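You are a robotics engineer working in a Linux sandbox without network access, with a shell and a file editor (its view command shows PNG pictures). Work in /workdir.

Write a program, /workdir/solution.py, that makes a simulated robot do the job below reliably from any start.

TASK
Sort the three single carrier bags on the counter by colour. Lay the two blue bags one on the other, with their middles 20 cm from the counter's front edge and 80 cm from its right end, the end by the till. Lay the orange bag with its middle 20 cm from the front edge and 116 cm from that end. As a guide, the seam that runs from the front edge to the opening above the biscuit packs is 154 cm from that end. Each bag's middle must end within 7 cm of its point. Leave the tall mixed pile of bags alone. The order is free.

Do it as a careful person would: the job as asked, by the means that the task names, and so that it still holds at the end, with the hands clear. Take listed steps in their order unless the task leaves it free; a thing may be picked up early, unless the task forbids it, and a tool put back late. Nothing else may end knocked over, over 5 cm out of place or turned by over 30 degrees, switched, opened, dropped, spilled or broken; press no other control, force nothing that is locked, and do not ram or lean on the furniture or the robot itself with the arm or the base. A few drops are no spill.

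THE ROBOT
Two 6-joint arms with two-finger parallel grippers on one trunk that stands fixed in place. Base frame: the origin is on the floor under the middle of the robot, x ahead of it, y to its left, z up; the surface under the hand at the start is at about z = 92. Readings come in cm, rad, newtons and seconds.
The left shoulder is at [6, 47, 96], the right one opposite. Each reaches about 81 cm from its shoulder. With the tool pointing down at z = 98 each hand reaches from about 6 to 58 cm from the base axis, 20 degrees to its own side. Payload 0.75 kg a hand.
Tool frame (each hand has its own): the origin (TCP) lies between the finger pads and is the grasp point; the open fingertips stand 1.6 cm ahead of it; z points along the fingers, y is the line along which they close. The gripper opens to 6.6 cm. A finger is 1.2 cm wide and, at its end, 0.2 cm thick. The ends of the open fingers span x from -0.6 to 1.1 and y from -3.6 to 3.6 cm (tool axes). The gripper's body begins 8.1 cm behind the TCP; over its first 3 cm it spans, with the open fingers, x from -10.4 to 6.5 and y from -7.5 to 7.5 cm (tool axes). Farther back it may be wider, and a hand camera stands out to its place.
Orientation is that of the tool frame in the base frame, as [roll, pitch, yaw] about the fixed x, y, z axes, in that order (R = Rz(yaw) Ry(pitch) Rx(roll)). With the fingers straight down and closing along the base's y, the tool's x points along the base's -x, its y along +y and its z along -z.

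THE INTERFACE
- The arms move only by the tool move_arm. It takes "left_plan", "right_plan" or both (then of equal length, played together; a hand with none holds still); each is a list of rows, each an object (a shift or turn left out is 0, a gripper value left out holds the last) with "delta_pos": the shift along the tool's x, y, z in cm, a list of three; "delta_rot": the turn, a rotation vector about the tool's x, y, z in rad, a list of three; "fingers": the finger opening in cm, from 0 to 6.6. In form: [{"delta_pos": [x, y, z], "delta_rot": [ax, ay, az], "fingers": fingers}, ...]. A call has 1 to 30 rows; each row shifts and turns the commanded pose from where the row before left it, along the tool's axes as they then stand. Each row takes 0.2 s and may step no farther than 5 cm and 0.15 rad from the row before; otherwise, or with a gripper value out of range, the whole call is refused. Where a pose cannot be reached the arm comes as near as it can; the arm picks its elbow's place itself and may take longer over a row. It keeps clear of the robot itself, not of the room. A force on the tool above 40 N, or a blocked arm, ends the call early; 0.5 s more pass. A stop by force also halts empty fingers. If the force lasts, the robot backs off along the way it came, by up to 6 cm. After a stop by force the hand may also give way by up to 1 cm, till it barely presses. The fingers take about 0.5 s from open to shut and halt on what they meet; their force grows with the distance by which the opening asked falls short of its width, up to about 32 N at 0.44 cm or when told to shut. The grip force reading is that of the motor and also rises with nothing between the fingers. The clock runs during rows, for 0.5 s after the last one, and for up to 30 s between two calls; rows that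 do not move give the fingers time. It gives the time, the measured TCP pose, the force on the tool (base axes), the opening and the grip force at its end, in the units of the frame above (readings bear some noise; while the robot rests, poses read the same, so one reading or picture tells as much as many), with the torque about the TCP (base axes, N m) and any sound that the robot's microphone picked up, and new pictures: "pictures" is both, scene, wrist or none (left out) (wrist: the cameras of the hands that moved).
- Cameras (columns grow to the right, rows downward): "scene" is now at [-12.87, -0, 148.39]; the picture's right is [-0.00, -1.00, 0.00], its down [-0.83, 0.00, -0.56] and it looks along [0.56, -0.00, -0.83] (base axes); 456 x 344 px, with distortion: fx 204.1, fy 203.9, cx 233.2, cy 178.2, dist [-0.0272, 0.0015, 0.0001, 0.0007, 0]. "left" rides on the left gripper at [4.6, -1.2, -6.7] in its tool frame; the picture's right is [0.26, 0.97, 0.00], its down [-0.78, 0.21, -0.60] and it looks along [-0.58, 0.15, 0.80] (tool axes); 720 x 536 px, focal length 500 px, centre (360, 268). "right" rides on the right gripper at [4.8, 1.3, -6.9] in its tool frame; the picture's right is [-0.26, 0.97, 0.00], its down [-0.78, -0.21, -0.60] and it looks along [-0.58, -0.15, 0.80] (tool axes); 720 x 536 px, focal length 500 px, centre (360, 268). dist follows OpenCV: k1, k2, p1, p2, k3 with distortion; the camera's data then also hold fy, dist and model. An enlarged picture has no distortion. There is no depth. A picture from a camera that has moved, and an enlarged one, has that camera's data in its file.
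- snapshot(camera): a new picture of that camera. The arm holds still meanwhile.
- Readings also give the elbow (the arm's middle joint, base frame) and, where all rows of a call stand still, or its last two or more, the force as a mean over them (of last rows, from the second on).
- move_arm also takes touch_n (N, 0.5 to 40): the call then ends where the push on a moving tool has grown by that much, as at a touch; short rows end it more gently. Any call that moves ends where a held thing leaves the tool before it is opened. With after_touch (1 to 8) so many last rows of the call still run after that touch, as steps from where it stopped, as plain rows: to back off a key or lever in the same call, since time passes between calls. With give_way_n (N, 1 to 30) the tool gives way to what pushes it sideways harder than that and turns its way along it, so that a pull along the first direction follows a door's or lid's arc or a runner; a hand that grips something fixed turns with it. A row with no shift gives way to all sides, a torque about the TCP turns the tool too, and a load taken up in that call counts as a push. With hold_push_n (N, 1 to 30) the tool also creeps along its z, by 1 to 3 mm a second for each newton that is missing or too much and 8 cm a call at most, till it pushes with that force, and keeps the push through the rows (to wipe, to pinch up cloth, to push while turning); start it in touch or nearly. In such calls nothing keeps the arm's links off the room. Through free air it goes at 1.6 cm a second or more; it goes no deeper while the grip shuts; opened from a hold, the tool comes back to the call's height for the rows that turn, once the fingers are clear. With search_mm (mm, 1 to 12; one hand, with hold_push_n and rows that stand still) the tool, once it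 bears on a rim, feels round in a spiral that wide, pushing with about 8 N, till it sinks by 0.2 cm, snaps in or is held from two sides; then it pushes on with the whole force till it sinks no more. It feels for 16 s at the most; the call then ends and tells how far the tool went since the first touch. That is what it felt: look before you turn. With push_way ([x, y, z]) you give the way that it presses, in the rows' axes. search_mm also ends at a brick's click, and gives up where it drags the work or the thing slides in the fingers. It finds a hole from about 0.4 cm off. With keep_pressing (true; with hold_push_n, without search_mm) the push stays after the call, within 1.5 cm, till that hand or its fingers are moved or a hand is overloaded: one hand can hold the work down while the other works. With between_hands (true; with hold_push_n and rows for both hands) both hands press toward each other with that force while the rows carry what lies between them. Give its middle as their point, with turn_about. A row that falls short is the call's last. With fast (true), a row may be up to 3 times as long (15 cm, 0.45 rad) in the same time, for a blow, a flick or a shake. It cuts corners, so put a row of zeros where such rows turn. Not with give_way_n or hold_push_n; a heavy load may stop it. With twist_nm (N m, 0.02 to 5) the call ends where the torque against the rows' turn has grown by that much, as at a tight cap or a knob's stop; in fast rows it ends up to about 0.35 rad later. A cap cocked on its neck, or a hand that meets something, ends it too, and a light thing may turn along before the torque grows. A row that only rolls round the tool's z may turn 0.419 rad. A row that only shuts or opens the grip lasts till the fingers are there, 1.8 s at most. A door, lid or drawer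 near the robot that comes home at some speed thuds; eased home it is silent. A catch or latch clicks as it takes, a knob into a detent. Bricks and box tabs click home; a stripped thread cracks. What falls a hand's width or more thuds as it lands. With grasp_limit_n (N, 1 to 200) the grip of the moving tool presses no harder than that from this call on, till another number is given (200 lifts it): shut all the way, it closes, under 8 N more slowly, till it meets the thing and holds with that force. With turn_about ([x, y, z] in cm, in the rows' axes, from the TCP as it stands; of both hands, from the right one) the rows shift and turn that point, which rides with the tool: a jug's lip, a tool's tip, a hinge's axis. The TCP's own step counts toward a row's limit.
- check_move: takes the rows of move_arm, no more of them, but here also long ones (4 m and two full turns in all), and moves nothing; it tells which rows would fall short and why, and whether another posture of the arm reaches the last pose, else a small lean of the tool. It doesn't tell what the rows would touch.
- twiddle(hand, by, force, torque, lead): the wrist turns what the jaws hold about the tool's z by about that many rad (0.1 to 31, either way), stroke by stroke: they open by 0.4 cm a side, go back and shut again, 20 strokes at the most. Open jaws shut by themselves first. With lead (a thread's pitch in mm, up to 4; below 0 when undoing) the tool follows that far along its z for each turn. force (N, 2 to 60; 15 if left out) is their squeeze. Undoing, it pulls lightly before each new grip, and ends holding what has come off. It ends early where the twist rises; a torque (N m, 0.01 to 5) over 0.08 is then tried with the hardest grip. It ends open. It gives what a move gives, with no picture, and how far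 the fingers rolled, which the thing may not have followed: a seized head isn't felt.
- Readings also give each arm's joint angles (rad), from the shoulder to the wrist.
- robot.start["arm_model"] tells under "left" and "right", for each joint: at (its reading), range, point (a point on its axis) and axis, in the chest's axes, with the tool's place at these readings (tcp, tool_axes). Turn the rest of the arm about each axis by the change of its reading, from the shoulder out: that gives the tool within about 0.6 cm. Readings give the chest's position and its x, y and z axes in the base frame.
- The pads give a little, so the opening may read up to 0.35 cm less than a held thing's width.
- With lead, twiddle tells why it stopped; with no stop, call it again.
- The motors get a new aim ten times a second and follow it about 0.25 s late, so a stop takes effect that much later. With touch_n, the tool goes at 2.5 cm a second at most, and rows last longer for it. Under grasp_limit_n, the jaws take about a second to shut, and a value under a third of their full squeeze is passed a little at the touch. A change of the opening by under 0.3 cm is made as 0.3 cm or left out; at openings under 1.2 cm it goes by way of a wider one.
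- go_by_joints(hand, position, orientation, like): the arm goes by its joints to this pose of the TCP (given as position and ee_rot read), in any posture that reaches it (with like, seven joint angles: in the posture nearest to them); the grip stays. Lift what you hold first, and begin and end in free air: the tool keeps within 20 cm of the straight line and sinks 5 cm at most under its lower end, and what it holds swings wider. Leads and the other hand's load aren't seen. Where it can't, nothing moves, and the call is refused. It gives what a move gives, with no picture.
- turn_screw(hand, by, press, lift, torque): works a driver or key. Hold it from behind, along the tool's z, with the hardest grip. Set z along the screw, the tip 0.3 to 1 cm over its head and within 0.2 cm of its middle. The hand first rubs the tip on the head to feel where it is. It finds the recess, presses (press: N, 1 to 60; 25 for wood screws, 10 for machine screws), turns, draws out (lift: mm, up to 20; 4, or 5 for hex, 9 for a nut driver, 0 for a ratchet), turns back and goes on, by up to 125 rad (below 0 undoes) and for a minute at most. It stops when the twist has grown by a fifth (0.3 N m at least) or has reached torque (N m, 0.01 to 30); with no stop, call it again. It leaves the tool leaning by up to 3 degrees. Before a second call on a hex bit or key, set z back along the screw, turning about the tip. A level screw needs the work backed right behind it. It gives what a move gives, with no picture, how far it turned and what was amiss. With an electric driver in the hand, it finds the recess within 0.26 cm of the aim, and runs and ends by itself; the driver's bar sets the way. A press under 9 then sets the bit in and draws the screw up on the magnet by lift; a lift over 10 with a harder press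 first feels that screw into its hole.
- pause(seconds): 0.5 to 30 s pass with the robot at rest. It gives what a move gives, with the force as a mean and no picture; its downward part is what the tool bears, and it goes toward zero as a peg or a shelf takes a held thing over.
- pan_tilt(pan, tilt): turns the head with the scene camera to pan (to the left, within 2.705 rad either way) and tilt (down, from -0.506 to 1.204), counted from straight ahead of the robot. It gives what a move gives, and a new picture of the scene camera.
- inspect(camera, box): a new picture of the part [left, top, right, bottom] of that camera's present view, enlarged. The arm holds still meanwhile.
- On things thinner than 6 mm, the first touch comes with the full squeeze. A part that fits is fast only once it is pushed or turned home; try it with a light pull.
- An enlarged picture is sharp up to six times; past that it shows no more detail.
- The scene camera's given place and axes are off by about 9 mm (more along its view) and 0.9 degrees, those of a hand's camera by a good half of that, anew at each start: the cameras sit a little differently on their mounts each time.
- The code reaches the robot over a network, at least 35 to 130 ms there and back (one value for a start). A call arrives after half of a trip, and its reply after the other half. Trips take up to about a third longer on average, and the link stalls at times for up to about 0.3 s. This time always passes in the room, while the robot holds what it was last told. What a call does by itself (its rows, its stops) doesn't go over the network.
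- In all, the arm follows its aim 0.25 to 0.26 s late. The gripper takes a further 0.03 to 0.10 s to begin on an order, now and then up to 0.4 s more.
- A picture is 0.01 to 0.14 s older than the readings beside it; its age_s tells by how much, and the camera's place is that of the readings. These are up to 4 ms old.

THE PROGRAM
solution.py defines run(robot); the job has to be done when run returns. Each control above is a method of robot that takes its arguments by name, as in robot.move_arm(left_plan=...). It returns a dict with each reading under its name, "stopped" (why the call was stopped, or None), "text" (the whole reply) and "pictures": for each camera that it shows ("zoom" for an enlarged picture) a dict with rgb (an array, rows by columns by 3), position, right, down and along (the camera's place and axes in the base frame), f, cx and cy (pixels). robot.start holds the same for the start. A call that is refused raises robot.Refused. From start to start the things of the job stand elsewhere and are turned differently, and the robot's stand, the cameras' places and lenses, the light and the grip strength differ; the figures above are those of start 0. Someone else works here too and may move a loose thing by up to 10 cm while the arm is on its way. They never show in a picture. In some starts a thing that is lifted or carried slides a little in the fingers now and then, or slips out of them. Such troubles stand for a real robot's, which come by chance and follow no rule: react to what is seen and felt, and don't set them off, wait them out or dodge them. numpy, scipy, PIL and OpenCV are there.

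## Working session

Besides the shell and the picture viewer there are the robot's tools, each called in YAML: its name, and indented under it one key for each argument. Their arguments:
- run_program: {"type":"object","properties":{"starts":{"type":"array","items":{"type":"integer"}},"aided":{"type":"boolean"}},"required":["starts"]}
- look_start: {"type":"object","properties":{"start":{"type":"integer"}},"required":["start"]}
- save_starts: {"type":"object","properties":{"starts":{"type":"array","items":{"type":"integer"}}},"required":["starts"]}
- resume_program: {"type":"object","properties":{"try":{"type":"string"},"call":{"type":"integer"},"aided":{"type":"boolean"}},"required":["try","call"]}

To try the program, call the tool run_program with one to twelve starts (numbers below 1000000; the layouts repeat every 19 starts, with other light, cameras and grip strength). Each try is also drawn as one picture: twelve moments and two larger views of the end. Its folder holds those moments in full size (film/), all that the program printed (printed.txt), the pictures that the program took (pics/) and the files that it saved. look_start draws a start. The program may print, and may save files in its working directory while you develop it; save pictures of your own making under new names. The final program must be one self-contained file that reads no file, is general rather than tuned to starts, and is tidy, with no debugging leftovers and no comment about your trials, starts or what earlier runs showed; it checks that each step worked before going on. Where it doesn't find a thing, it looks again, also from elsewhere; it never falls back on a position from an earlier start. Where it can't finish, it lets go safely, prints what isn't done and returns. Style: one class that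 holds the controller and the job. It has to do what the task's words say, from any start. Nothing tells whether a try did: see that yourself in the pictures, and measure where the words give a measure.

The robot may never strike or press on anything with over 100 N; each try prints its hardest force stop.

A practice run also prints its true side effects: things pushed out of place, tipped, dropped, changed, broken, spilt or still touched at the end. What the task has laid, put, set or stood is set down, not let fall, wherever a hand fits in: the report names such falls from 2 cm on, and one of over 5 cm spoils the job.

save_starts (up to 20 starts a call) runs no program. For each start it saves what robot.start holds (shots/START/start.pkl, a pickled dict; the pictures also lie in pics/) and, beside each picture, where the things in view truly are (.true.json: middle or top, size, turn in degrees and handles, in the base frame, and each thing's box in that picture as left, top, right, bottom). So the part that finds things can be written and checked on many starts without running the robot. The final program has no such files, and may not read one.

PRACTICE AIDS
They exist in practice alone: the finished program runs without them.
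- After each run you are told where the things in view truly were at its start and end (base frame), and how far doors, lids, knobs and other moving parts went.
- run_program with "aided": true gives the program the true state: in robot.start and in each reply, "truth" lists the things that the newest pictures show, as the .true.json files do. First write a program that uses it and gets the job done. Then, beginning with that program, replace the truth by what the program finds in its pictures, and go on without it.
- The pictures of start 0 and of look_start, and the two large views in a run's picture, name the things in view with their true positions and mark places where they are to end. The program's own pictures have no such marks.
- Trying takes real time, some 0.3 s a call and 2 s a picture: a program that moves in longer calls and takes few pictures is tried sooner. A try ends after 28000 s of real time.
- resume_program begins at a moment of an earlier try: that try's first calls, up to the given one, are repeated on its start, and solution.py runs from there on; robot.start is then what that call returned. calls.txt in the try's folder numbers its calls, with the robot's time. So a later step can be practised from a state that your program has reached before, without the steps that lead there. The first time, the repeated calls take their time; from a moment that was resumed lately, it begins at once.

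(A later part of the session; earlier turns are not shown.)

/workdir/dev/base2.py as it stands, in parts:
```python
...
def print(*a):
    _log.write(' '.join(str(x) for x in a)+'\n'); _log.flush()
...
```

```bash
cd /workdir && cp dev/core.py solution.py && python3 -m pyflakes solution.py 2>&1 | head; awk 'length>120' solution.py; grep -n -i -e debug -e "open(" -e pickle -e truth -e "start [0-9]" solution.py; sed -n 20,48p solution.py; sed -n 143,170p solution.py; sed -n 205,285p solution.py; wc -l solution.py
```

```text
python3.13: No module named pyflakes
COUNTER_Z = 92.0
BAG_SIZE = np.array([34.2, 29.5])
SEAM_FROM_END = 154.0
GOAL_FROM_EDGE = 20.0
GOAL_FROM_END = {"blue": 80.0, "orange": 116.0}
COLOUR = {"orange": "orange", "lower": "blue", "upper": "blue"}

SHOULDER = {"left": np.array([6.0, 47.0]), "right": np.array([6.0, -47.0])}
TIP_LENGTH = 1.6        # from the TCP to the fingertips
WRIST_LENGTH = 20.0     # from the wrist's joint to the TCP
UPRIGHT_REACH = 50.0    # from the shoulder, with the tool pointing down
LEANING_REACH = 66.0    # the same, with the tool leaning outward
HAND_CLEARANCE = 20.0   # from the fingertip to things that stand on the counter
PUSH = 5.0              # N, on a bag that is slid
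DRAG_RADIUS = 16.0      # friction resists a bag's turning as if it acted this far from its middle
OVERHANG = 6.5          # of a bag that is to be gripped
MAX_MOVES = 30

WORK_VIEW = (-0.5, 0.8)                                     # pan and tilt of the head
OTHER_VIEWS = [(-0.1, 1.0), (-0.85, 0.65), (0.1, 0.5)]
COUNTER_VIEWS = [[(0.6, 0.75), (-0.1, 1.0)], [(0.8, 0.8), (0.2, 0.9)], [(0.45, 0.85), (-0.3, 0.9)]]


class BagSorter:
    """The controller and the job."""

    def __init__(self, robot):
        self.robot = robot
            if np.linalg.norm(target - self.position(hand)) <= tolerance:
                return True
        return False

    def bend_elbow(self, hand):
        """Draw in an arm that is stretched. Its elbow bends the right way only if the tool tips inward."""
        for _ in range(4):
            if self.reading[hand + "_joint angles"][3] > 0.35:
                return
            outward = np.r_[self.position(hand)[:2] - SHOULDER[hand], 0]
            outward /= np.linalg.norm(outward)
            now = self.orientation(hand)
            tipped = Rotation.from_rotvec(0.2 * np.cross([0, 0, 1], outward)) * now
            about_wrist = tipped.apply([0, 0, WRIST_LENGTH]) - now.apply([0, 0, WRIST_LENGTH])
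            self.shift(hand, about_wrist - 0.4 * outward, tipped, rows=3)

    def park(self, hand):
        """Lift the hand off the counter and take it out of the head camera's view."""
        self.bend_elbow(hand)
        for _ in range(3):
            if self.position(hand)[2] < COUNTER_Z + 12:
                self.shift(hand, [0, 0, 7], step=2.5)
            if self.reach(hand, np.r_[SHOULDER[hand] + [26, 0], 128], self.tool(lean=0.8), tolerance=4):
                return
        raise RuntimeError(f"the {hand} arm can't get clear of the counter")

    # ------------------------------------------------------------------ head camera

    @staticmethod
    def shows(rgb, colour):
        red, blue = (ndimage.gaussian_filter(rgb[..., i], 1.5) for i in (0, 2))
        tint = (blue - red) / (blue + red + 20)
        return (tint if colour == "blue" else -tint) > 0.42

    def colour_masks(self, pictures):
        """The share of each grid cell that shows each colour in any of these pictures."""
        fine = np.repeat(np.repeat(self.grid, 3, 0), 3, 1)
        fine += np.tile(self.plane(*[np.array([-1, 0, 1]) / 3] * 2), self.grid.shape[:2] + (1,))
        masks = {colour: np.zeros(self.grid.shape[:2]) for colour in GOAL_FROM_END}
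        for picture in pictures:
            rgb, seen = self.rectify(picture, fine)
            for colour, mask in masks.items():
                found = (self.shows(rgb, colour) & seen).astype(np.float32)
                np.maximum(mask, cv2.resize(found, mask.shape[::-1], interpolation=cv2.INTER_AREA), out=mask)
        return masks

    def fit(self, colour, expected):
        """Fit bag outlines to the patches of a colour. Gives the poses, or None if they don't match.

        Bags of one colour are told apart by the poses that they are expected in.
        """
        count = 2 if colour == "blue" else 1
        other = self.masks["orange" if colour == "blue" else "blue"]
        labels, _ = ndimage.label(self.masks[colour] > 0.5)
        sizes = np.bincount(labels.ravel())[1:]
        biggest = [i + 1 for i in np.argsort(-sizes)[:count] if sizes[i] > 0.3 * BAG_SIZE.prod()]
        if not biggest:
            return None
        patch = np.isin(labels, biggest)
        region = ndimage.binary_dilation(patch, iterations=8) & (other < 0.1)
        points, shown = self.grid[region], self.masks[colour][region]

        def misfit(poses):
            depth = np.max([self.depth(points, pose) for pose in poses.reshape(-1, 3)], axis=0)
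            return np.clip(0.5 + depth / 1.5, 0, 1) - shown

        cells = self.grid[patch]
        parts = np.array_split(cells[np.argsort(-cells[:, 1])], count)
        guesses = [np.array([np.r_[part.mean(0), yaw] for part in parts]) for yaw in (0, -0.7, 0.7, 1.5)]
        if expected is not None:
            random = np.random.default_rng(0)
            guesses = [expected] + guesses + list(expected + random.normal(size=(6, count, 3)) * [4, 4, 0.25])
        best, lowest = None, np.inf
        for guess in guesses:
            result = least_squares(misfit, guess.ravel(), x_scale=[1, 1, 0.07] * count, max_nfev=40, ftol=1e-4)
            poses = result.x.reshape(-1, 3)
            for order in (poses, poses[::-1]):
                if expected is None:
                    surprise = 0.1 * (order[-1, 1] - order[0, 1])
                else:
                    change = order - expected
                    shifts = np.r_[change[:, :2], np.diff(change[:, :2], axis=0)]
                    surprise = 0.3 * (np.linalg.norm(shifts, axis=1).sum()
                                      + 15 * np.abs(self.least_turn(change[:, 2])).sum())
                if result.cost + surprise < lowest:
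                    best, lowest = order.copy(), result.cost + surprise
        covered = np.any([self.depth(self.grid, pose) > 0 for pose in best], axis=0) & (other < 0.5)
        best[:, 2] = self.least_turn(best[:, 2])
        match = 0.85 if self.mount.any() else 0.7    # an uncalibrated camera shows sizes less truly
        return best if (covered & patch).sum() > match * (covered | patch).sum() else None

    def look(self):
        """Find the three bags, with more views where one doesn't show them."""
        pictures = []
        for view in [WORK_VIEW] + OTHER_VIEWS + [WORK_VIEW]:
            pictures.append(self.view(*view))
            self.masks = self.colour_masks(pictures)
            known = self.bags
            orange = self.fit("orange", np.array([known["orange"]]) if known else None)
            blue = self.fit("blue", np.array([known["lower"], known["upper"]]) if known else None)
            if orange is not None and blue is not None:
                self.bags = {"orange": orange[0], "lower": blue[0], "upper": blue[1]}
                self.find_clutter(pictures[0])
                if view != WORK_VIEW:
                    self.view(*WORK_VIEW)
                return
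        raise RuntimeError("the three bags can't be seen lying flat on the counter")

    def find_clutter(self, picture):
602 solution.py
```

run_program:
  starts: [300,301,302,303,304,305,306,307,308,309,310,311]

```text
start 300: the program ran to its end; ended at 183 s after 97 calls; force stops 0; side effects: none; picture: runs/037_start300/film.png
truly, at the start (base frame, cm): carrier bag middle [63.0, 6.0, 92.1], its own corners [[44.4, 20.7, 92.1], [44.4, -8.7, 92.1], [78.4, -8.8, 92.1], [78.4, 20.7, 92.1]], 100% lying open; packing counter top [69.0, -32.5, 92.0], turned -90.0 degrees; carrier bag middle [65.0, -29.0, 92.1], its own corners [[46.1, -14.6, 92.1], [46.7, -44.1, 92.1], [80.6, -43.5, 92.1], [80.1, -14.0, 92.1]], 100% lying open; carrier bag middle [48.0, -64.0, 92.1], its own corners [[29.0, -49.8, 92.1], [29.8, -79.3, 92.1], [63.8, -78.3, 92.1], [63.0, -48.8, 92.1]], 100% lying open; spares drawer middle [39.2, 14.0, 82.8], slid to 0.0 (shut 0.0, open 25.0); stationery drawer middle [39.2, -31.5, 82.8], slid to 0.0 (shut 0.0, open 25.0)
truly, at the end (base frame, cm): carrier bag middle [49.9, 6.2, 92.1], its own corners [[31.5, 21.2, 92.1], [31.2, -8.3, 92.1], [65.1, -8.8, 92.1], [65.5, 20.7, 92.1]], 100% lying open; packing counter top [69.0, -32.5, 92.0], turned -90.0 degrees; carrier bag middle [49.3, -28.4, 92.1], its own corners [[30.0, -14.7, 92.1], [31.7, -44.1, 92.1], [65.4, -42.3, 92.1], [63.9, -12.9, 92.1]], 100% lying open; carrier bag middle [49.4, -30.8, 92.3], its own corners [[30.0, -17.1, 92.3], [31.6, -46.4, 92.3], [65.5, -44.7, 92.3], [64.0, -15.2, 92.3]], 100% lying open
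truly, parts that move: spares drawer slides from 0 (shut) to 250 (open) mm: 0 at the start, 0 to 0 on the way, 0 at the end; stationery drawer slides from 0 (shut) to 250 (open) mm: 0 at the start, 0 to 0 on the way, 0 at the end; cleaning drawer slides from 0 (shut) to 250 (open) mm: 0 at the start, 0 to 0 on the way, 0 at the end
Done: the blue bags lie stacked in their place and the orange bag in its own.

start 301: the program ran to its end; ended at 183 s after 97 calls; force stops 0; side effects: none; picture: runs/037_start301/film.png
truly, at the start (base frame, cm): carrier bag middle [58.0, 1.0, 92.1], its own corners [[39.4, 15.7, 92.1], [39.4, -13.8, 92.1], [73.4, -13.8, 92.1], [73.4, 15.7, 92.1]], 100% lying open; packing counter top [64.0, -37.5, 92.0], turned -90.0 degrees; carrier bag middle [60.0, -34.0, 92.1], its own corners [[41.1, -19.6, 92.1], [41.6, -49.1, 92.1], [75.6, -48.5, 92.1], [75.1, -19.0, 92.1]], 100% lying open; carrier bag middle [43.0, -69.0, 92.1], its own corners [[24.0, -54.8, 92.1], [24.8, -84.3, 92.1], [58.8, -83.3, 92.1], [58.0, -53.8, 92.1]], 100% lying open; spares drawer middle [34.2, 9.0, 82.8], slid to 0.0 (shut 0.0, open 25.0); stationery drawer middle [34.2, -36.5, 82.8], slid to 0.0 (shut 0.0, open 25.0)
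truly, at the end (base frame, cm): carrier bag middle [45.5, 1.7, 92.1], its own corners [[25.6, 14.8, 92.1], [28.2, -14.6, 92.1], [62.1, -11.6, 92.1], [59.5, 17.8, 92.1]], 100% lying open; packing counter top [64.0, -37.5, 92.0], turned -90.0 degrees; carrier bag middle [44.5, -31.9, 92.1], its own corners [[26.5, -16.3, 92.1], [25.3, -45.8, 92.1], [59.3, -47.2, 92.1], [60.5, -17.8, 92.1]], 100% lying open; carrier bag middle [44.1, -36.6, 92.3], its own corners [[25.5, -21.8, 92.3], [25.5, -51.2, 92.1], [59.2, -51.2, 92.2], [59.5, -21.9, 92.3]], 100% lying open
truly, parts that move: spares drawer slides from 0 (shut) to 250 (open) mm: 0 at the start, 0 to 0 on the way, 0 at the end; stationery drawer slides from 0 (shut) to 250 (open) mm: 0 at the start, 0 to 0 on the way, 0 at the end; cleaning drawer slides from 0 (shut) to 250 (open) mm: 0 at the start, 0 to 0 on the way, 0 at the end
Done: the blue bags lie stacked in their place and the orange bag in its own.

start 302: the program ran to its end; ended at 191 s after 97 calls; force stops 0; side effects: none; picture: runs/037_start302/film.png
truly, at the start (base frame, cm): carrier bag middle [58.0, -4.0, 92.1], its own corners [[39.4, 10.7, 92.1], [39.4, -18.7, 92.1], [73.4, -18.8, 92.1], [73.4, 10.7, 92.1]], 100% lying open; packing counter top [64.0, -42.5, 92.0], turned -90.0 degrees; carrier bag middle [60.0, -39.0, 92.1], its own corners [[41.1, -24.6, 92.1], [41.7, -54.1, 92.1], [75.6, -53.5, 92.1], [75.1, -24.0, 92.1]], 100% lying open; carrier bag middle [43.0, -74.0, 92.1], its own corners [[24.0, -59.8, 92.1], [24.8, -89.3, 92.1], [58.8, -88.3, 92.1], [58.0, -58.8, 92.1]], 100% lying open; stationery drawer middle [34.2, -41.5, 82.8], slid to 0.0 (shut 0.0, open 25.0)
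truly, at the end (base frame, cm): carrier bag middle [44.7, -4.3, 92.1], its own corners [[26.3, 10.7, 92.1], [25.9, -18.8, 92.1], [59.9, -19.2, 92.1], [60.3, 10.3, 92.1]], 100% lying open; packing counter top [64.0, -42.5, 92.0], turned -90.0 degrees; carrier bag middle [44.5, -37.5, 92.1], its own corners [[26.0, -22.6, 92.1], [25.8, -52.1, 92.1], [59.8, -52.4, 92.1], [60.0, -22.9, 92.1]], 100% lying open; carrier bag middle [44.6, -42.3, 92.3], its own corners [[25.9, -27.8, 92.3], [25.9, -56.7, 92.1], [59.9, -57.1, 92.2], [59.9, -27.6, 92.3]], 100% lying open
truly, parts that move: stationery drawer slides from 0 (shut) to 250 (open) mm: 0 at the start, 0 to 0 on the way, 0 at the end; spares drawer slides from 0 (shut) to 250 (open) mm: 0 at the start, 0 to 0 on the way, 0 at the end; cleaning drawer slides from 0 (shut) to 250 (open) mm: 0 at the start, 0 to 0 on the way, 0 at the end
Done: the blue bags lie stacked in their place and the orange bag in its own.

start 303: the program ran to its end; ended at 151 s after 77 calls; force stops 0; side effects: none; picture: runs/037_start303/film.png
truly, at the start (base frame, cm): carrier bag middle [58.0, 1.0, 92.1], its own corners [[39.4, 15.7, 92.1], [39.4, -13.7, 92.1], [73.4, -13.8, 92.1], [73.4, 15.7, 92.1]], 100% lying open; packing counter top [64.0, -37.5, 92.0], turned -90.0 degrees; carrier bag middle [60.0, -34.0, 92.1], its own corners [[41.1, -19.6, 92.1], [41.7, -49.1, 92.1], [75.6, -48.5, 92.1], [75.1, -19.0, 92.1]], 100% lying open; carrier bag middle [43.0, -69.0, 92.1], its own corners [[24.0, -54.8, 92.1], [24.8, -84.3, 92.1], [58.8, -83.3, 92.1], [58.0, -53.8, 92.1]], 100% lying open; spares drawer middle [34.2, 9.0, 82.8], slid to 0.0 (shut 0.0, open 25.0); stationery drawer middle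 [34.2, -36.5, 82.8], slid to 0.0 (shut 0.0, open 25.0)
truly, at the end (base frame, cm): carrier bag middle [45.2, 1.6, 92.1], its own corners [[26.2, 15.8, 92.1], [27.0, -13.6, 92.1], [61.0, -12.7, 92.1], [60.2, 16.8, 92.1]], 100% lying open; packing counter top [64.0, -37.5, 92.0], turned -90.0 degrees; carrier bag middle [44.8, -30.8, 92.1], its own corners [[26.3, -16.0, 92.1], [26.1, -45.5, 92.1], [60.1, -45.7, 92.1], [60.3, -16.2, 92.1]], 100% lying open; carrier bag middle [44.7, -35.9, 92.3], its own corners [[25.6, -22.0, 92.3], [26.6, -51.0, 92.1], [60.5, -50.2, 92.2], [59.6, -20.7, 92.3]], 100% lying open
truly, parts that move: spares drawer slides from 0 (shut) to 250 (open) mm: 0 at the start, 0 to 0 on the way, 0 at the end; stationery drawer slides from 0 (shut) to 250 (open) mm: 0 at the start, 0 to 0 on the way, 0 at the end; cleaning drawer slides from 0 (shut) to 250 (open) mm: 0 at the start, 0 to 0 on the way, 0 at the end
Done: the blue bags lie stacked in their place and the orange bag in its own.

start 304: the program ran to its end; ended at 190 s after 97 calls; force stops 0; side effects: none; picture: runs/037_start304/film.png
truly, at the start (base frame, cm): carrier bag middle [58.0, 6.0, 92.1], its own corners [[39.4, 20.7, 92.1], [39.4, -8.8, 92.1], [73.4, -8.8, 92.1], [73.4, 20.7, 92.1]], 100% lying open; packing counter top [64.0, -32.5, 92.0], turned -90.0 degrees; carrier bag middle [60.0, -29.0, 92.1], its own corners [[41.1, -14.6, 92.1], [41.6, -44.1, 92.1], [75.6, -43.5, 92.1], [75.1, -14.0, 92.1]], 100% lying open; carrier bag middle [43.0, -64.0, 92.1], its own corners [[24.0, -49.8, 92.1], [24.8, -79.3, 92.1], [58.8, -78.3, 92.1], [58.0, -48.8, 92.1]], 100% lying open; spares drawer middle [34.2, 14.0, 82.8], slid to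 0.0 (shut 0.0, open 25.0); stationery drawer middle [34.2, -31.5, 82.8], slid to 0.0 (shut 0.0, open 25.0)
truly, at the end (base frame, cm): carrier bag middle [44.8, 6.1, 92.1], its own corners [[25.0, 19.3, 92.1], [27.5, -10.1, 92.1], [61.4, -7.3, 92.1], [58.9, 22.1, 92.1]], 100% lying open; packing counter top [64.0, -32.5, 92.0], turned -90.0 degrees; carrier bag middle [44.0, -28.1, 92.1], its own corners [[25.8, -12.8, 92.1], [25.1, -42.3, 92.1], [58.9, -43.3, 92.1], [59.8, -13.9, 92.1]], 100% lying open; carrier bag middle [43.6, -30.5, 92.3], its own corners [[24.9, -15.9, 92.3], [25.2, -45.3, 92.2], [59.1, -45.1, 92.3], [58.9, -15.6, 92.3]], 100% lying open
truly, parts that move: spares drawer slides from 0 (shut) to 250 (open) mm: 0 at the start, 0 to 0 on the way, 0 at the end; stationery drawer slides from 0 (shut) to 250 (open) mm: 0 at the start, 0 to 0 on the way, 0 at the end; cleaning drawer slides from 0 (shut) to 250 (open) mm: 0 at the start, 0 to 0 on the way, 0 at the end
Done: the blue bags lie stacked in their place and the orange bag in its own.

start 305: the program ran to its end; ended at 184 s after 97 calls; force stops 0; side effects: none; picture: runs/037_start305/film.png
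truly, at the start (base frame, cm): carrier bag middle [58.0, 1.0, 92.1], its own corners [[39.4, 15.7, 92.1], [39.4, -13.7, 92.1], [73.4, -13.8, 92.1], [73.4, 15.7, 92.1]], 100% lying open; packing counter top [64.0, -37.5, 92.0], turned -90.0 degrees; carrier bag middle [60.0, -34.0, 92.1], its own corners [[41.1, -19.6, 92.1], [41.7, -49.1, 92.1], [75.6, -48.5, 92.1], [75.1, -19.0, 92.1]], 100% lying open; carrier bag middle [43.0, -69.0, 92.1], its own corners [[24.0, -54.8, 92.1], [24.8, -84.3, 92.1], [58.8, -83.3, 92.1], [58.0, -53.8, 92.1]], 100% lying open; stationery drawer middle [34.2, -36.5, 82.8], slid to 0.0 (shut 0.0, open 25.0)
truly, at the end (base frame, cm): carrier bag middle [45.0, 1.2, 92.1], its own corners [[26.1, 15.6, 92.1], [26.7, -13.9, 92.1], [60.7, -13.3, 92.1], [60.1, 16.2, 92.1]], 100% lying open; packing counter top [64.0, -37.5, 92.0], turned -90.0 degrees; carrier bag middle [44.5, -33.4, 92.1], its own corners [[26.3, -18.1, 92.1], [25.5, -47.6, 92.1], [59.3, -48.6, 92.1], [60.3, -19.2, 92.1]], 100% lying open; carrier bag middle [44.2, -35.9, 92.3], its own corners [[26.0, -20.7, 92.3], [25.1, -50.0, 92.3], [59.1, -51.1, 92.3], [60.0, -21.6, 92.3]], 100% lying open
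truly, parts that move: stationery drawer slides from 0 (shut) to 250 (open) mm: 0 at the start, 0 to 0 on the way, 0 at the end; spares drawer slides from 0 (shut) to 250 (open) mm: 0 at the start, 0 to 0 on the way, 0 at the end; cleaning drawer slides from 0 (shut) to 250 (open) mm: 0 at the start, 0 to 0 on the way, 0 at the end
Done: the blue bags lie stacked in their place and the orange bag in its own.

start 306: the program ran to its end; ended at 197 s after 104 calls; force stops 0; side effects: none; picture: runs/037_start306/film.png
truly, at the start (base frame, cm): carrier bag middle [58.0, 1.0, 92.1], its own corners [[39.4, 15.7, 92.1], [39.4, -13.7, 92.1], [73.4, -13.8, 92.1], [73.4, 15.7, 92.1]], 100% lying open; packing counter top [64.0, -37.5, 92.0], turned -90.0 degrees; carrier bag middle [60.0, -34.0, 92.1], its own corners [[41.1, -19.6, 92.1], [41.7, -49.1, 92.1], [75.6, -48.5, 92.1], [75.1, -19.0, 92.1]], 100% lying open; carrier bag middle [43.0, -69.0, 92.1], its own corners [[24.0, -54.8, 92.1], [24.8, -84.3, 92.1], [58.8, -83.3, 92.1], [58.0, -53.8, 92.1]], 100% lying open; spares drawer middle [34.2, 9.0, 82.8], slid to 0.0 (shut 0.0, open 25.0); stationery drawer middle [34.2, -36.5, 82.8], slid to 0.0 (shut 0.0, open 25.0)
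truly, at the end (base frame, cm): carrier bag middle [43.5, 1.7, 92.1], its own corners [[23.7, 14.9, 92.1], [26.2, -14.5, 92.1], [60.0, -11.7, 92.1], [57.6, 17.7, 92.1]], 100% lying open; packing counter top [64.0, -37.5, 92.0], turned -90.0 degrees; carrier bag middle [44.5, -32.5, 92.1], its own corners [[27.0, -16.5, 92.1], [24.9, -45.9, 92.1], [58.8, -48.3, 92.1], [60.9, -18.9, 92.1]], 100% lying open; carrier bag middle [43.7, -37.2, 92.3], its own corners [[25.8, -21.6, 92.3], [24.4, -50.9, 92.1], [58.4, -52.7, 92.2], [59.8, -23.2, 92.3]], 100% lying open
truly, parts that move: spares drawer slides from 0 (shut) to 250 (open) mm: 0 at the start, 0 to 0 on the way, 0 at the end; stationery drawer slides from 0 (shut) to 250 (open) mm: 0 at the start, 0 to 0 on the way, 0 at the end; cleaning drawer slides from 0 (shut) to 250 (open) mm: 0 at the start, 0 to 0 on the way, 0 at the end
Done: the blue bags lie stacked in their place and the orange bag in its own.

start 307: the program ran to its end; ended at 183 s after 97 calls; force stops 0; side effects: none; picture: runs/037_start307/film.png
truly, at the start (base frame, cm): carrier bag middle [58.0, 1.0, 92.1], its own corners [[39.4, 15.7, 92.1], [39.4, -13.8, 92.1], [73.4, -13.8, 92.1], [73.4, 15.7, 92.1]], 100% lying open; packing counter top [64.0, -37.5, 92.0], turned -90.0 degrees; carrier bag middle [60.0, -34.0, 92.1], its own corners [[41.1, -19.6, 92.1], [41.6, -49.1, 92.1], [75.6, -48.5, 92.1], [75.1, -19.0, 92.1]], 100% lying open; carrier bag middle [43.0, -69.0, 92.1], its own corners [[24.0, -54.8, 92.1], [24.8, -84.3, 92.1], [58.8, -83.3, 92.1], [58.0, -53.8, 92.1]], 100% lying open; spares drawer middle [34.2, 9.0, 82.8], slid to 0.0 (shut 0.0, open 25.0); stationery drawer middle [34.2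, -36.5, 82.8], slid to 0.0 (shut 0.0, open 25.0)
truly, at the end (base frame, cm): carrier bag middle [44.9, 1.3, 92.1], its own corners [[25.9, 15.6, 92.1], [26.7, -13.9, 92.1], [60.7, -13.1, 92.1], [59.9, 16.4, 92.1]], 100% lying open; packing counter top [64.0, -37.5, 92.0], turned -90.0 degrees; carrier bag middle [44.4, -31.9, 92.1], its own corners [[25.4, -17.7, 92.1], [26.2, -47.2, 92.1], [60.2, -46.2, 92.1], [59.3, -16.8, 92.1]], 100% lying open; carrier bag middle [45.0, -37.0, 92.3], its own corners [[25.9, -22.8, 92.3], [26.8, -52.2, 92.1], [60.5, -51.3, 92.1], [59.9, -21.8, 92.3]], 100% lying open
truly, parts that move: spares drawer slides from 0 (shut) to 250 (open) mm: 0 at the start, 0 to 0 on the way, 0 at the end; stationery drawer slides from 0 (shut) to 250 (open) mm: 0 at the start, 0 to 0 on the way, 0 at the end; cleaning drawer slides from 0 (shut) to 250 (open) mm: 0 at the start, 0 to 0 on the way, 0 at the end
Done: the blue bags lie stacked in their place and the orange bag in its own.

start 308: the program ran to its end; ended at 217 s after 111 calls; force stops 0; side effects: none; picture: runs/037_start308/film.png
truly, at the start (base frame, cm): carrier bag middle [58.0, -4.0, 92.1], its own corners [[39.4, 10.7, 92.1], [39.4, -18.8, 92.1], [73.4, -18.8, 92.1], [73.4, 10.7, 92.1]], 100% lying open; packing counter top [64.0, -42.5, 92.0], turned -90.0 degrees; carrier bag middle [60.0, -39.0, 92.1], its own corners [[41.1, -24.6, 92.1], [41.6, -54.1, 92.1], [75.6, -53.5, 92.1], [75.1, -24.0, 92.1]], 100% lying open; carrier bag middle [43.0, -74.0, 92.1], its own corners [[24.0, -59.8, 92.1], [24.8, -89.3, 92.1], [58.8, -88.3, 92.1], [58.0, -58.8, 92.1]], 100% lying open; spares drawer middle [34.2, 4.0, 82.8], slid to 0.0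 (shut 0.0, open 25.0); stationery drawer middle [34.2, -41.5, 82.8], slid to 0.0 (shut 0.0, open 25.0)
truly, at the end (base frame, cm): carrier bag middle [44.8, -3.5, 92.1], its own corners [[25.6, 10.5, 92.1], [26.8, -19.0, 92.1], [60.8, -17.6, 92.1], [59.6, 11.8, 92.1]], 100% lying open; packing counter top [64.0, -42.5, 92.0], turned -90.0 degrees; carrier bag middle [44.1, -37.0, 92.1], its own corners [[25.6, -22.2, 92.1], [25.5, -51.7, 92.1], [59.5, -51.9, 92.1], [59.6, -22.4, 92.1]], 100% lying open; carrier bag middle [44.5, -41.9, 92.3], its own corners [[25.9, -27.2, 92.3], [25.9, -56.5, 92.1], [59.8, -56.7, 92.1], [59.9, -27.2, 92.3]], 100% lying open
truly, parts that move: spares drawer slides from 0 (shut) to 250 (open) mm: 0 at the start, 0 to 0 on the way, 0 at the end; stationery drawer slides from 0 (shut) to 250 (open) mm: 0 at the start, 0 to 0 on the way, 0 at the end; cleaning drawer slides from 0 (shut) to 250 (open) mm: 0 at the start, 0 to 0 on the way, 0 at the end
Done: the blue bags lie stacked in their place and the orange bag in its own.

start 309: the program ran to its end; ended at 183 s after 98 calls; force stops 0; side effects: none; picture: runs/037_start309/film.png
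truly, at the start (base frame, cm): carrier bag middle [58.0, -4.0, 92.1], its own corners [[39.4, 10.7, 92.1], [39.4, -18.8, 92.1], [73.4, -18.8, 92.1], [73.4, 10.7, 92.1]], 100% lying open; packing counter top [64.0, -42.5, 92.0], turned -90.0 degrees; carrier bag middle [60.0, -39.0, 92.1], its own corners [[41.1, -24.6, 92.1], [41.6, -54.1, 92.1], [75.6, -53.5, 92.1], [75.1, -24.0, 92.1]], 100% lying open; carrier bag middle [43.0, -74.0, 92.1], its own corners [[24.0, -59.8, 92.1], [24.8, -89.3, 92.1], [58.8, -88.3, 92.1], [58.0, -58.8, 92.1]], 100% lying open; stationery drawer middle [34.2, -41.5, 82.8], slid to 0.0 (shut 0.0, open 25.0)
truly, at the end (base frame, cm): carrier bag middle [44.0, -4.1, 92.1], its own corners [[26.6, 12.1, 92.1], [24.3, -17.3, 92.1], [58.2, -20.0, 92.1], [60.5, 9.4, 92.1]], 100% lying open; packing counter top [64.0, -42.5, 92.0], turned -90.0 degrees; carrier bag middle [44.4, -36.7, 92.1], its own corners [[25.9, -21.8, 92.1], [25.7, -51.3, 92.1], [59.7, -51.6, 92.1], [59.9, -22.1, 92.1]], 100% lying open; carrier bag middle [44.1, -41.5, 92.3], its own corners [[25.1, -27.3, 92.3], [25.9, -56.6, 92.1], [59.9, -55.9, 92.2], [59.1, -26.4, 92.3]], 100% lying open
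truly, parts that move: stationery drawer slides from 0 (shut) to 250 (open) mm: 0 at the start, 0 to 0 on the way, 0 at the end; spares drawer slides from 0 (shut) to 250 (open) mm: 0 at the start, 0 to 0 on the way, 0 at the end; cleaning drawer slides from 0 (shut) to 250 (open) mm: 0 at the start, 0 to 0 on the way, 0 at the end
Done: the blue bags lie stacked in their place and the orange bag in its own.

start 310: the program ran to its end; ended at 184 s after 97 calls; force stops 0; side effects: none; picture: runs/037_start310/film.png
truly, at the start (base frame, cm): carrier bag middle [58.0, 1.0, 92.1], its own corners [[39.4, 15.7, 92.1], [39.4, -13.8, 92.1], [73.4, -13.8, 92.1], [73.4, 15.7, 92.1]], 100% lying open; packing counter top [64.0, -37.5, 92.0], turned -90.0 degrees; carrier bag middle [60.0, -34.0, 92.1], its own corners [[41.1, -19.6, 92.1], [41.6, -49.1, 92.1], [75.6, -48.5, 92.1], [75.1, -19.0, 92.1]], 100% lying open; carrier bag middle [43.0, -69.0, 92.1], its own corners [[24.0, -54.8, 92.1], [24.8, -84.3, 92.1], [58.8, -83.3, 92.1], [58.0, -53.8, 92.1]], 100% lying open; stationery drawer middle [34.2, -36.5, 82.8], slid to 0.0 (shut 0.0, open 25.0)
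truly, at the end (base frame, cm): carrier bag middle [44.9, 0.9, 92.1], its own corners [[25.8, 15.0, 92.1], [26.8, -14.5, 92.1], [60.8, -13.3, 92.1], [59.8, 16.1, 92.1]], 100% lying open; packing counter top [64.0, -37.5, 92.0], turned -90.0 degrees; carrier bag middle [44.0, -32.6, 92.1], its own corners [[24.8, -18.6, 92.1], [26.0, -48.1, 92.1], [60.0, -46.7, 92.1], [58.8, -17.2, 92.1]], 100% lying open; carrier bag middle [44.5, -37.4, 92.3], its own corners [[25.2, -23.6, 92.3], [26.6, -52.8, 92.1], [60.6, -51.4, 92.2], [59.2, -22.0, 92.3]], 100% lying open
truly, parts that move: stationery drawer slides from 0 (shut) to 250 (open) mm: 0 at the start, 0 to 0 on the way, 0 at the end; spares drawer slides from 0 (shut) to 250 (open) mm: 0 at the start, 0 to 0 on the way, 0 at the end; cleaning drawer slides from 0 (shut) to 250 (open) mm: 0 at the start, 0 to 0 on the way, 0 at the end
Done: the blue bags lie stacked in their place and the orange bag in its own.

start 311: the program ran to its end; ended at 180 s after 97 calls; force stops 0; side effects: none; picture: runs/037_start311/film.png
truly, at the start (base frame, cm): carrier bag middle [58.0, 6.0, 92.1], its own corners [[39.4, 20.7, 92.1], [39.4, -8.8, 92.1], [73.4, -8.8, 92.1], [73.4, 20.7, 92.1]], 100% lying open; packing counter top [64.0, -32.5, 92.0], turned -90.0 degrees; carrier bag middle [60.0, -29.0, 92.1], its own corners [[41.1, -14.6, 92.1], [41.6, -44.1, 92.1], [75.6, -43.5, 92.1], [75.1, -14.0, 92.1]], 100% lying open; carrier bag middle [43.0, -64.0, 92.1], its own corners [[24.0, -49.8, 92.1], [24.8, -79.3, 92.1], [58.8, -78.3, 92.1], [58.0, -48.8, 92.1]], 100% lying open; stationery drawer middle [34.2, -31.5, 82.8], slid to 0.0 (shut 0.0, open 25.0); spares drawer middle [34.2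, 14.0, 82.8], slid to 0.0 (shut 0.0, open 25.0)
truly, at the end (base frame, cm): carrier bag middle [45.8, 6.3, 92.1], its own corners [[25.8, 19.2, 92.1], [28.7, -10.2, 92.1], [62.5, -6.9, 92.1], [59.7, 22.5, 92.1]], 100% lying open; packing counter top [64.0, -32.5, 92.0], turned -90.0 degrees; carrier bag middle [44.7, -27.4, 92.1], its own corners [[27.1, -11.4, 92.1], [25.1, -40.9, 92.1], [59.1, -43.1, 92.1], [61.0, -13.7, 92.1]], 100% lying open; carrier bag middle [43.9, -32.2, 92.3], its own corners [[25.8, -16.9, 92.3], [24.7, -46.2, 92.1], [58.7, -47.5, 92.2], [59.7, -18.0, 92.3]], 100% lying open
truly, parts that move: stationery drawer slides from 0 (shut) to 250 (open) mm: 0 at the start, 0 to 0 on the way, 0 at the end; spares drawer slides from 0 (shut) to 250 (open) mm: 0 at the start, 0 to 0 on the way, 0 at the end; cleaning drawer slides from 0 (shut) to 250 (open) mm: 0 at the start, 0 to 0 on the way, 0 at the end
Done: the blue bags lie stacked in their place and the orange bag in its own.
```

```bash
cd /workdir && cat > dev/meas.py <<'EOF'
import numpy as np,sys
# rows: start, counter x, counter y, orange xy, lower xy, upper xy
for r in np.loadtxt(sys.stdin,ndmin=2):
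    blue=np.array([r[1]-21,r[2]+3.5]); orange=blue+[0,36]
    print(int(r[0]),'orange %.1f lower %.1f upper %.1f  offset %.1f'%(np.linalg.norm(r[3:5]-orange),np.linalg.norm(r[5:7]-blue),np.linalg.norm(r[7:9]-blue),np.linalg.norm(r[7:9]-r[5:7])))
EOF
python3 dev/meas.py <<'EOF'
300 69 -32.5 49.9 6.2 49.3 -28.4 49.4 -30.8
301 64 -37.5 45.5 1.7 44.5 -31.9 44.1 -36.6
302 64 -42.5 44.7 -4.3 44.5 -37.5 44.6 -42.3
303 64 -37.5 45.2 1.6 44.8 -30.8 44.7 -35.9
304 64 -32.5 44.8 6.1 44.0 -28.1 43.6 -30.5
305 64 -37.5 45.0 1.2 44.5 -33.4 44.2 -35.9
306 64 -37.5 43.5 1.7 44.5 -32.5 43.7 -37.2
307 64 -37.5 44.9 1.3 44.4 -31.9 45.0 -37.0
308 64 -42.5 44.8 -3.5 44.1 -37.0 44.5 -41.9
309 64 -42.5 44.0 -4.1 44.4 -36.7 44.1 -41.5
310 64 -37.5 44.9 0.9 44.0 -32.6 44.5 -37.4
311 64 -32.5 45.8 6.3 44.7 -27.4 43.9 -32.2
EOF
```

```text
300 orange 2.1 lower 1.4 upper 2.3  offset 2.4
301 orange 2.5 lower 2.6 upper 2.8  offset 4.7
302 orange 2.1 lower 2.1 upper 3.7  offset 4.8
303 orange 2.2 lower 3.7 upper 2.5  offset 5.1
304 orange 2.0 lower 1.3 upper 1.6  offset 2.4
305 orange 2.2 lower 1.6 upper 2.2  offset 2.5
306 orange 0.6 lower 2.1 upper 3.3  offset 4.8
307 orange 2.0 lower 2.5 upper 3.6  offset 5.1
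308 orange 1.9 lower 2.3 upper 3.3  offset 4.9
309 orange 1.5 lower 2.7 upper 2.7  offset 4.8
310 orange 2.2 lower 1.7 upper 3.7  offset 4.8
311 orange 2.9 lower 2.3 upper 3.3  offset 4.9
```

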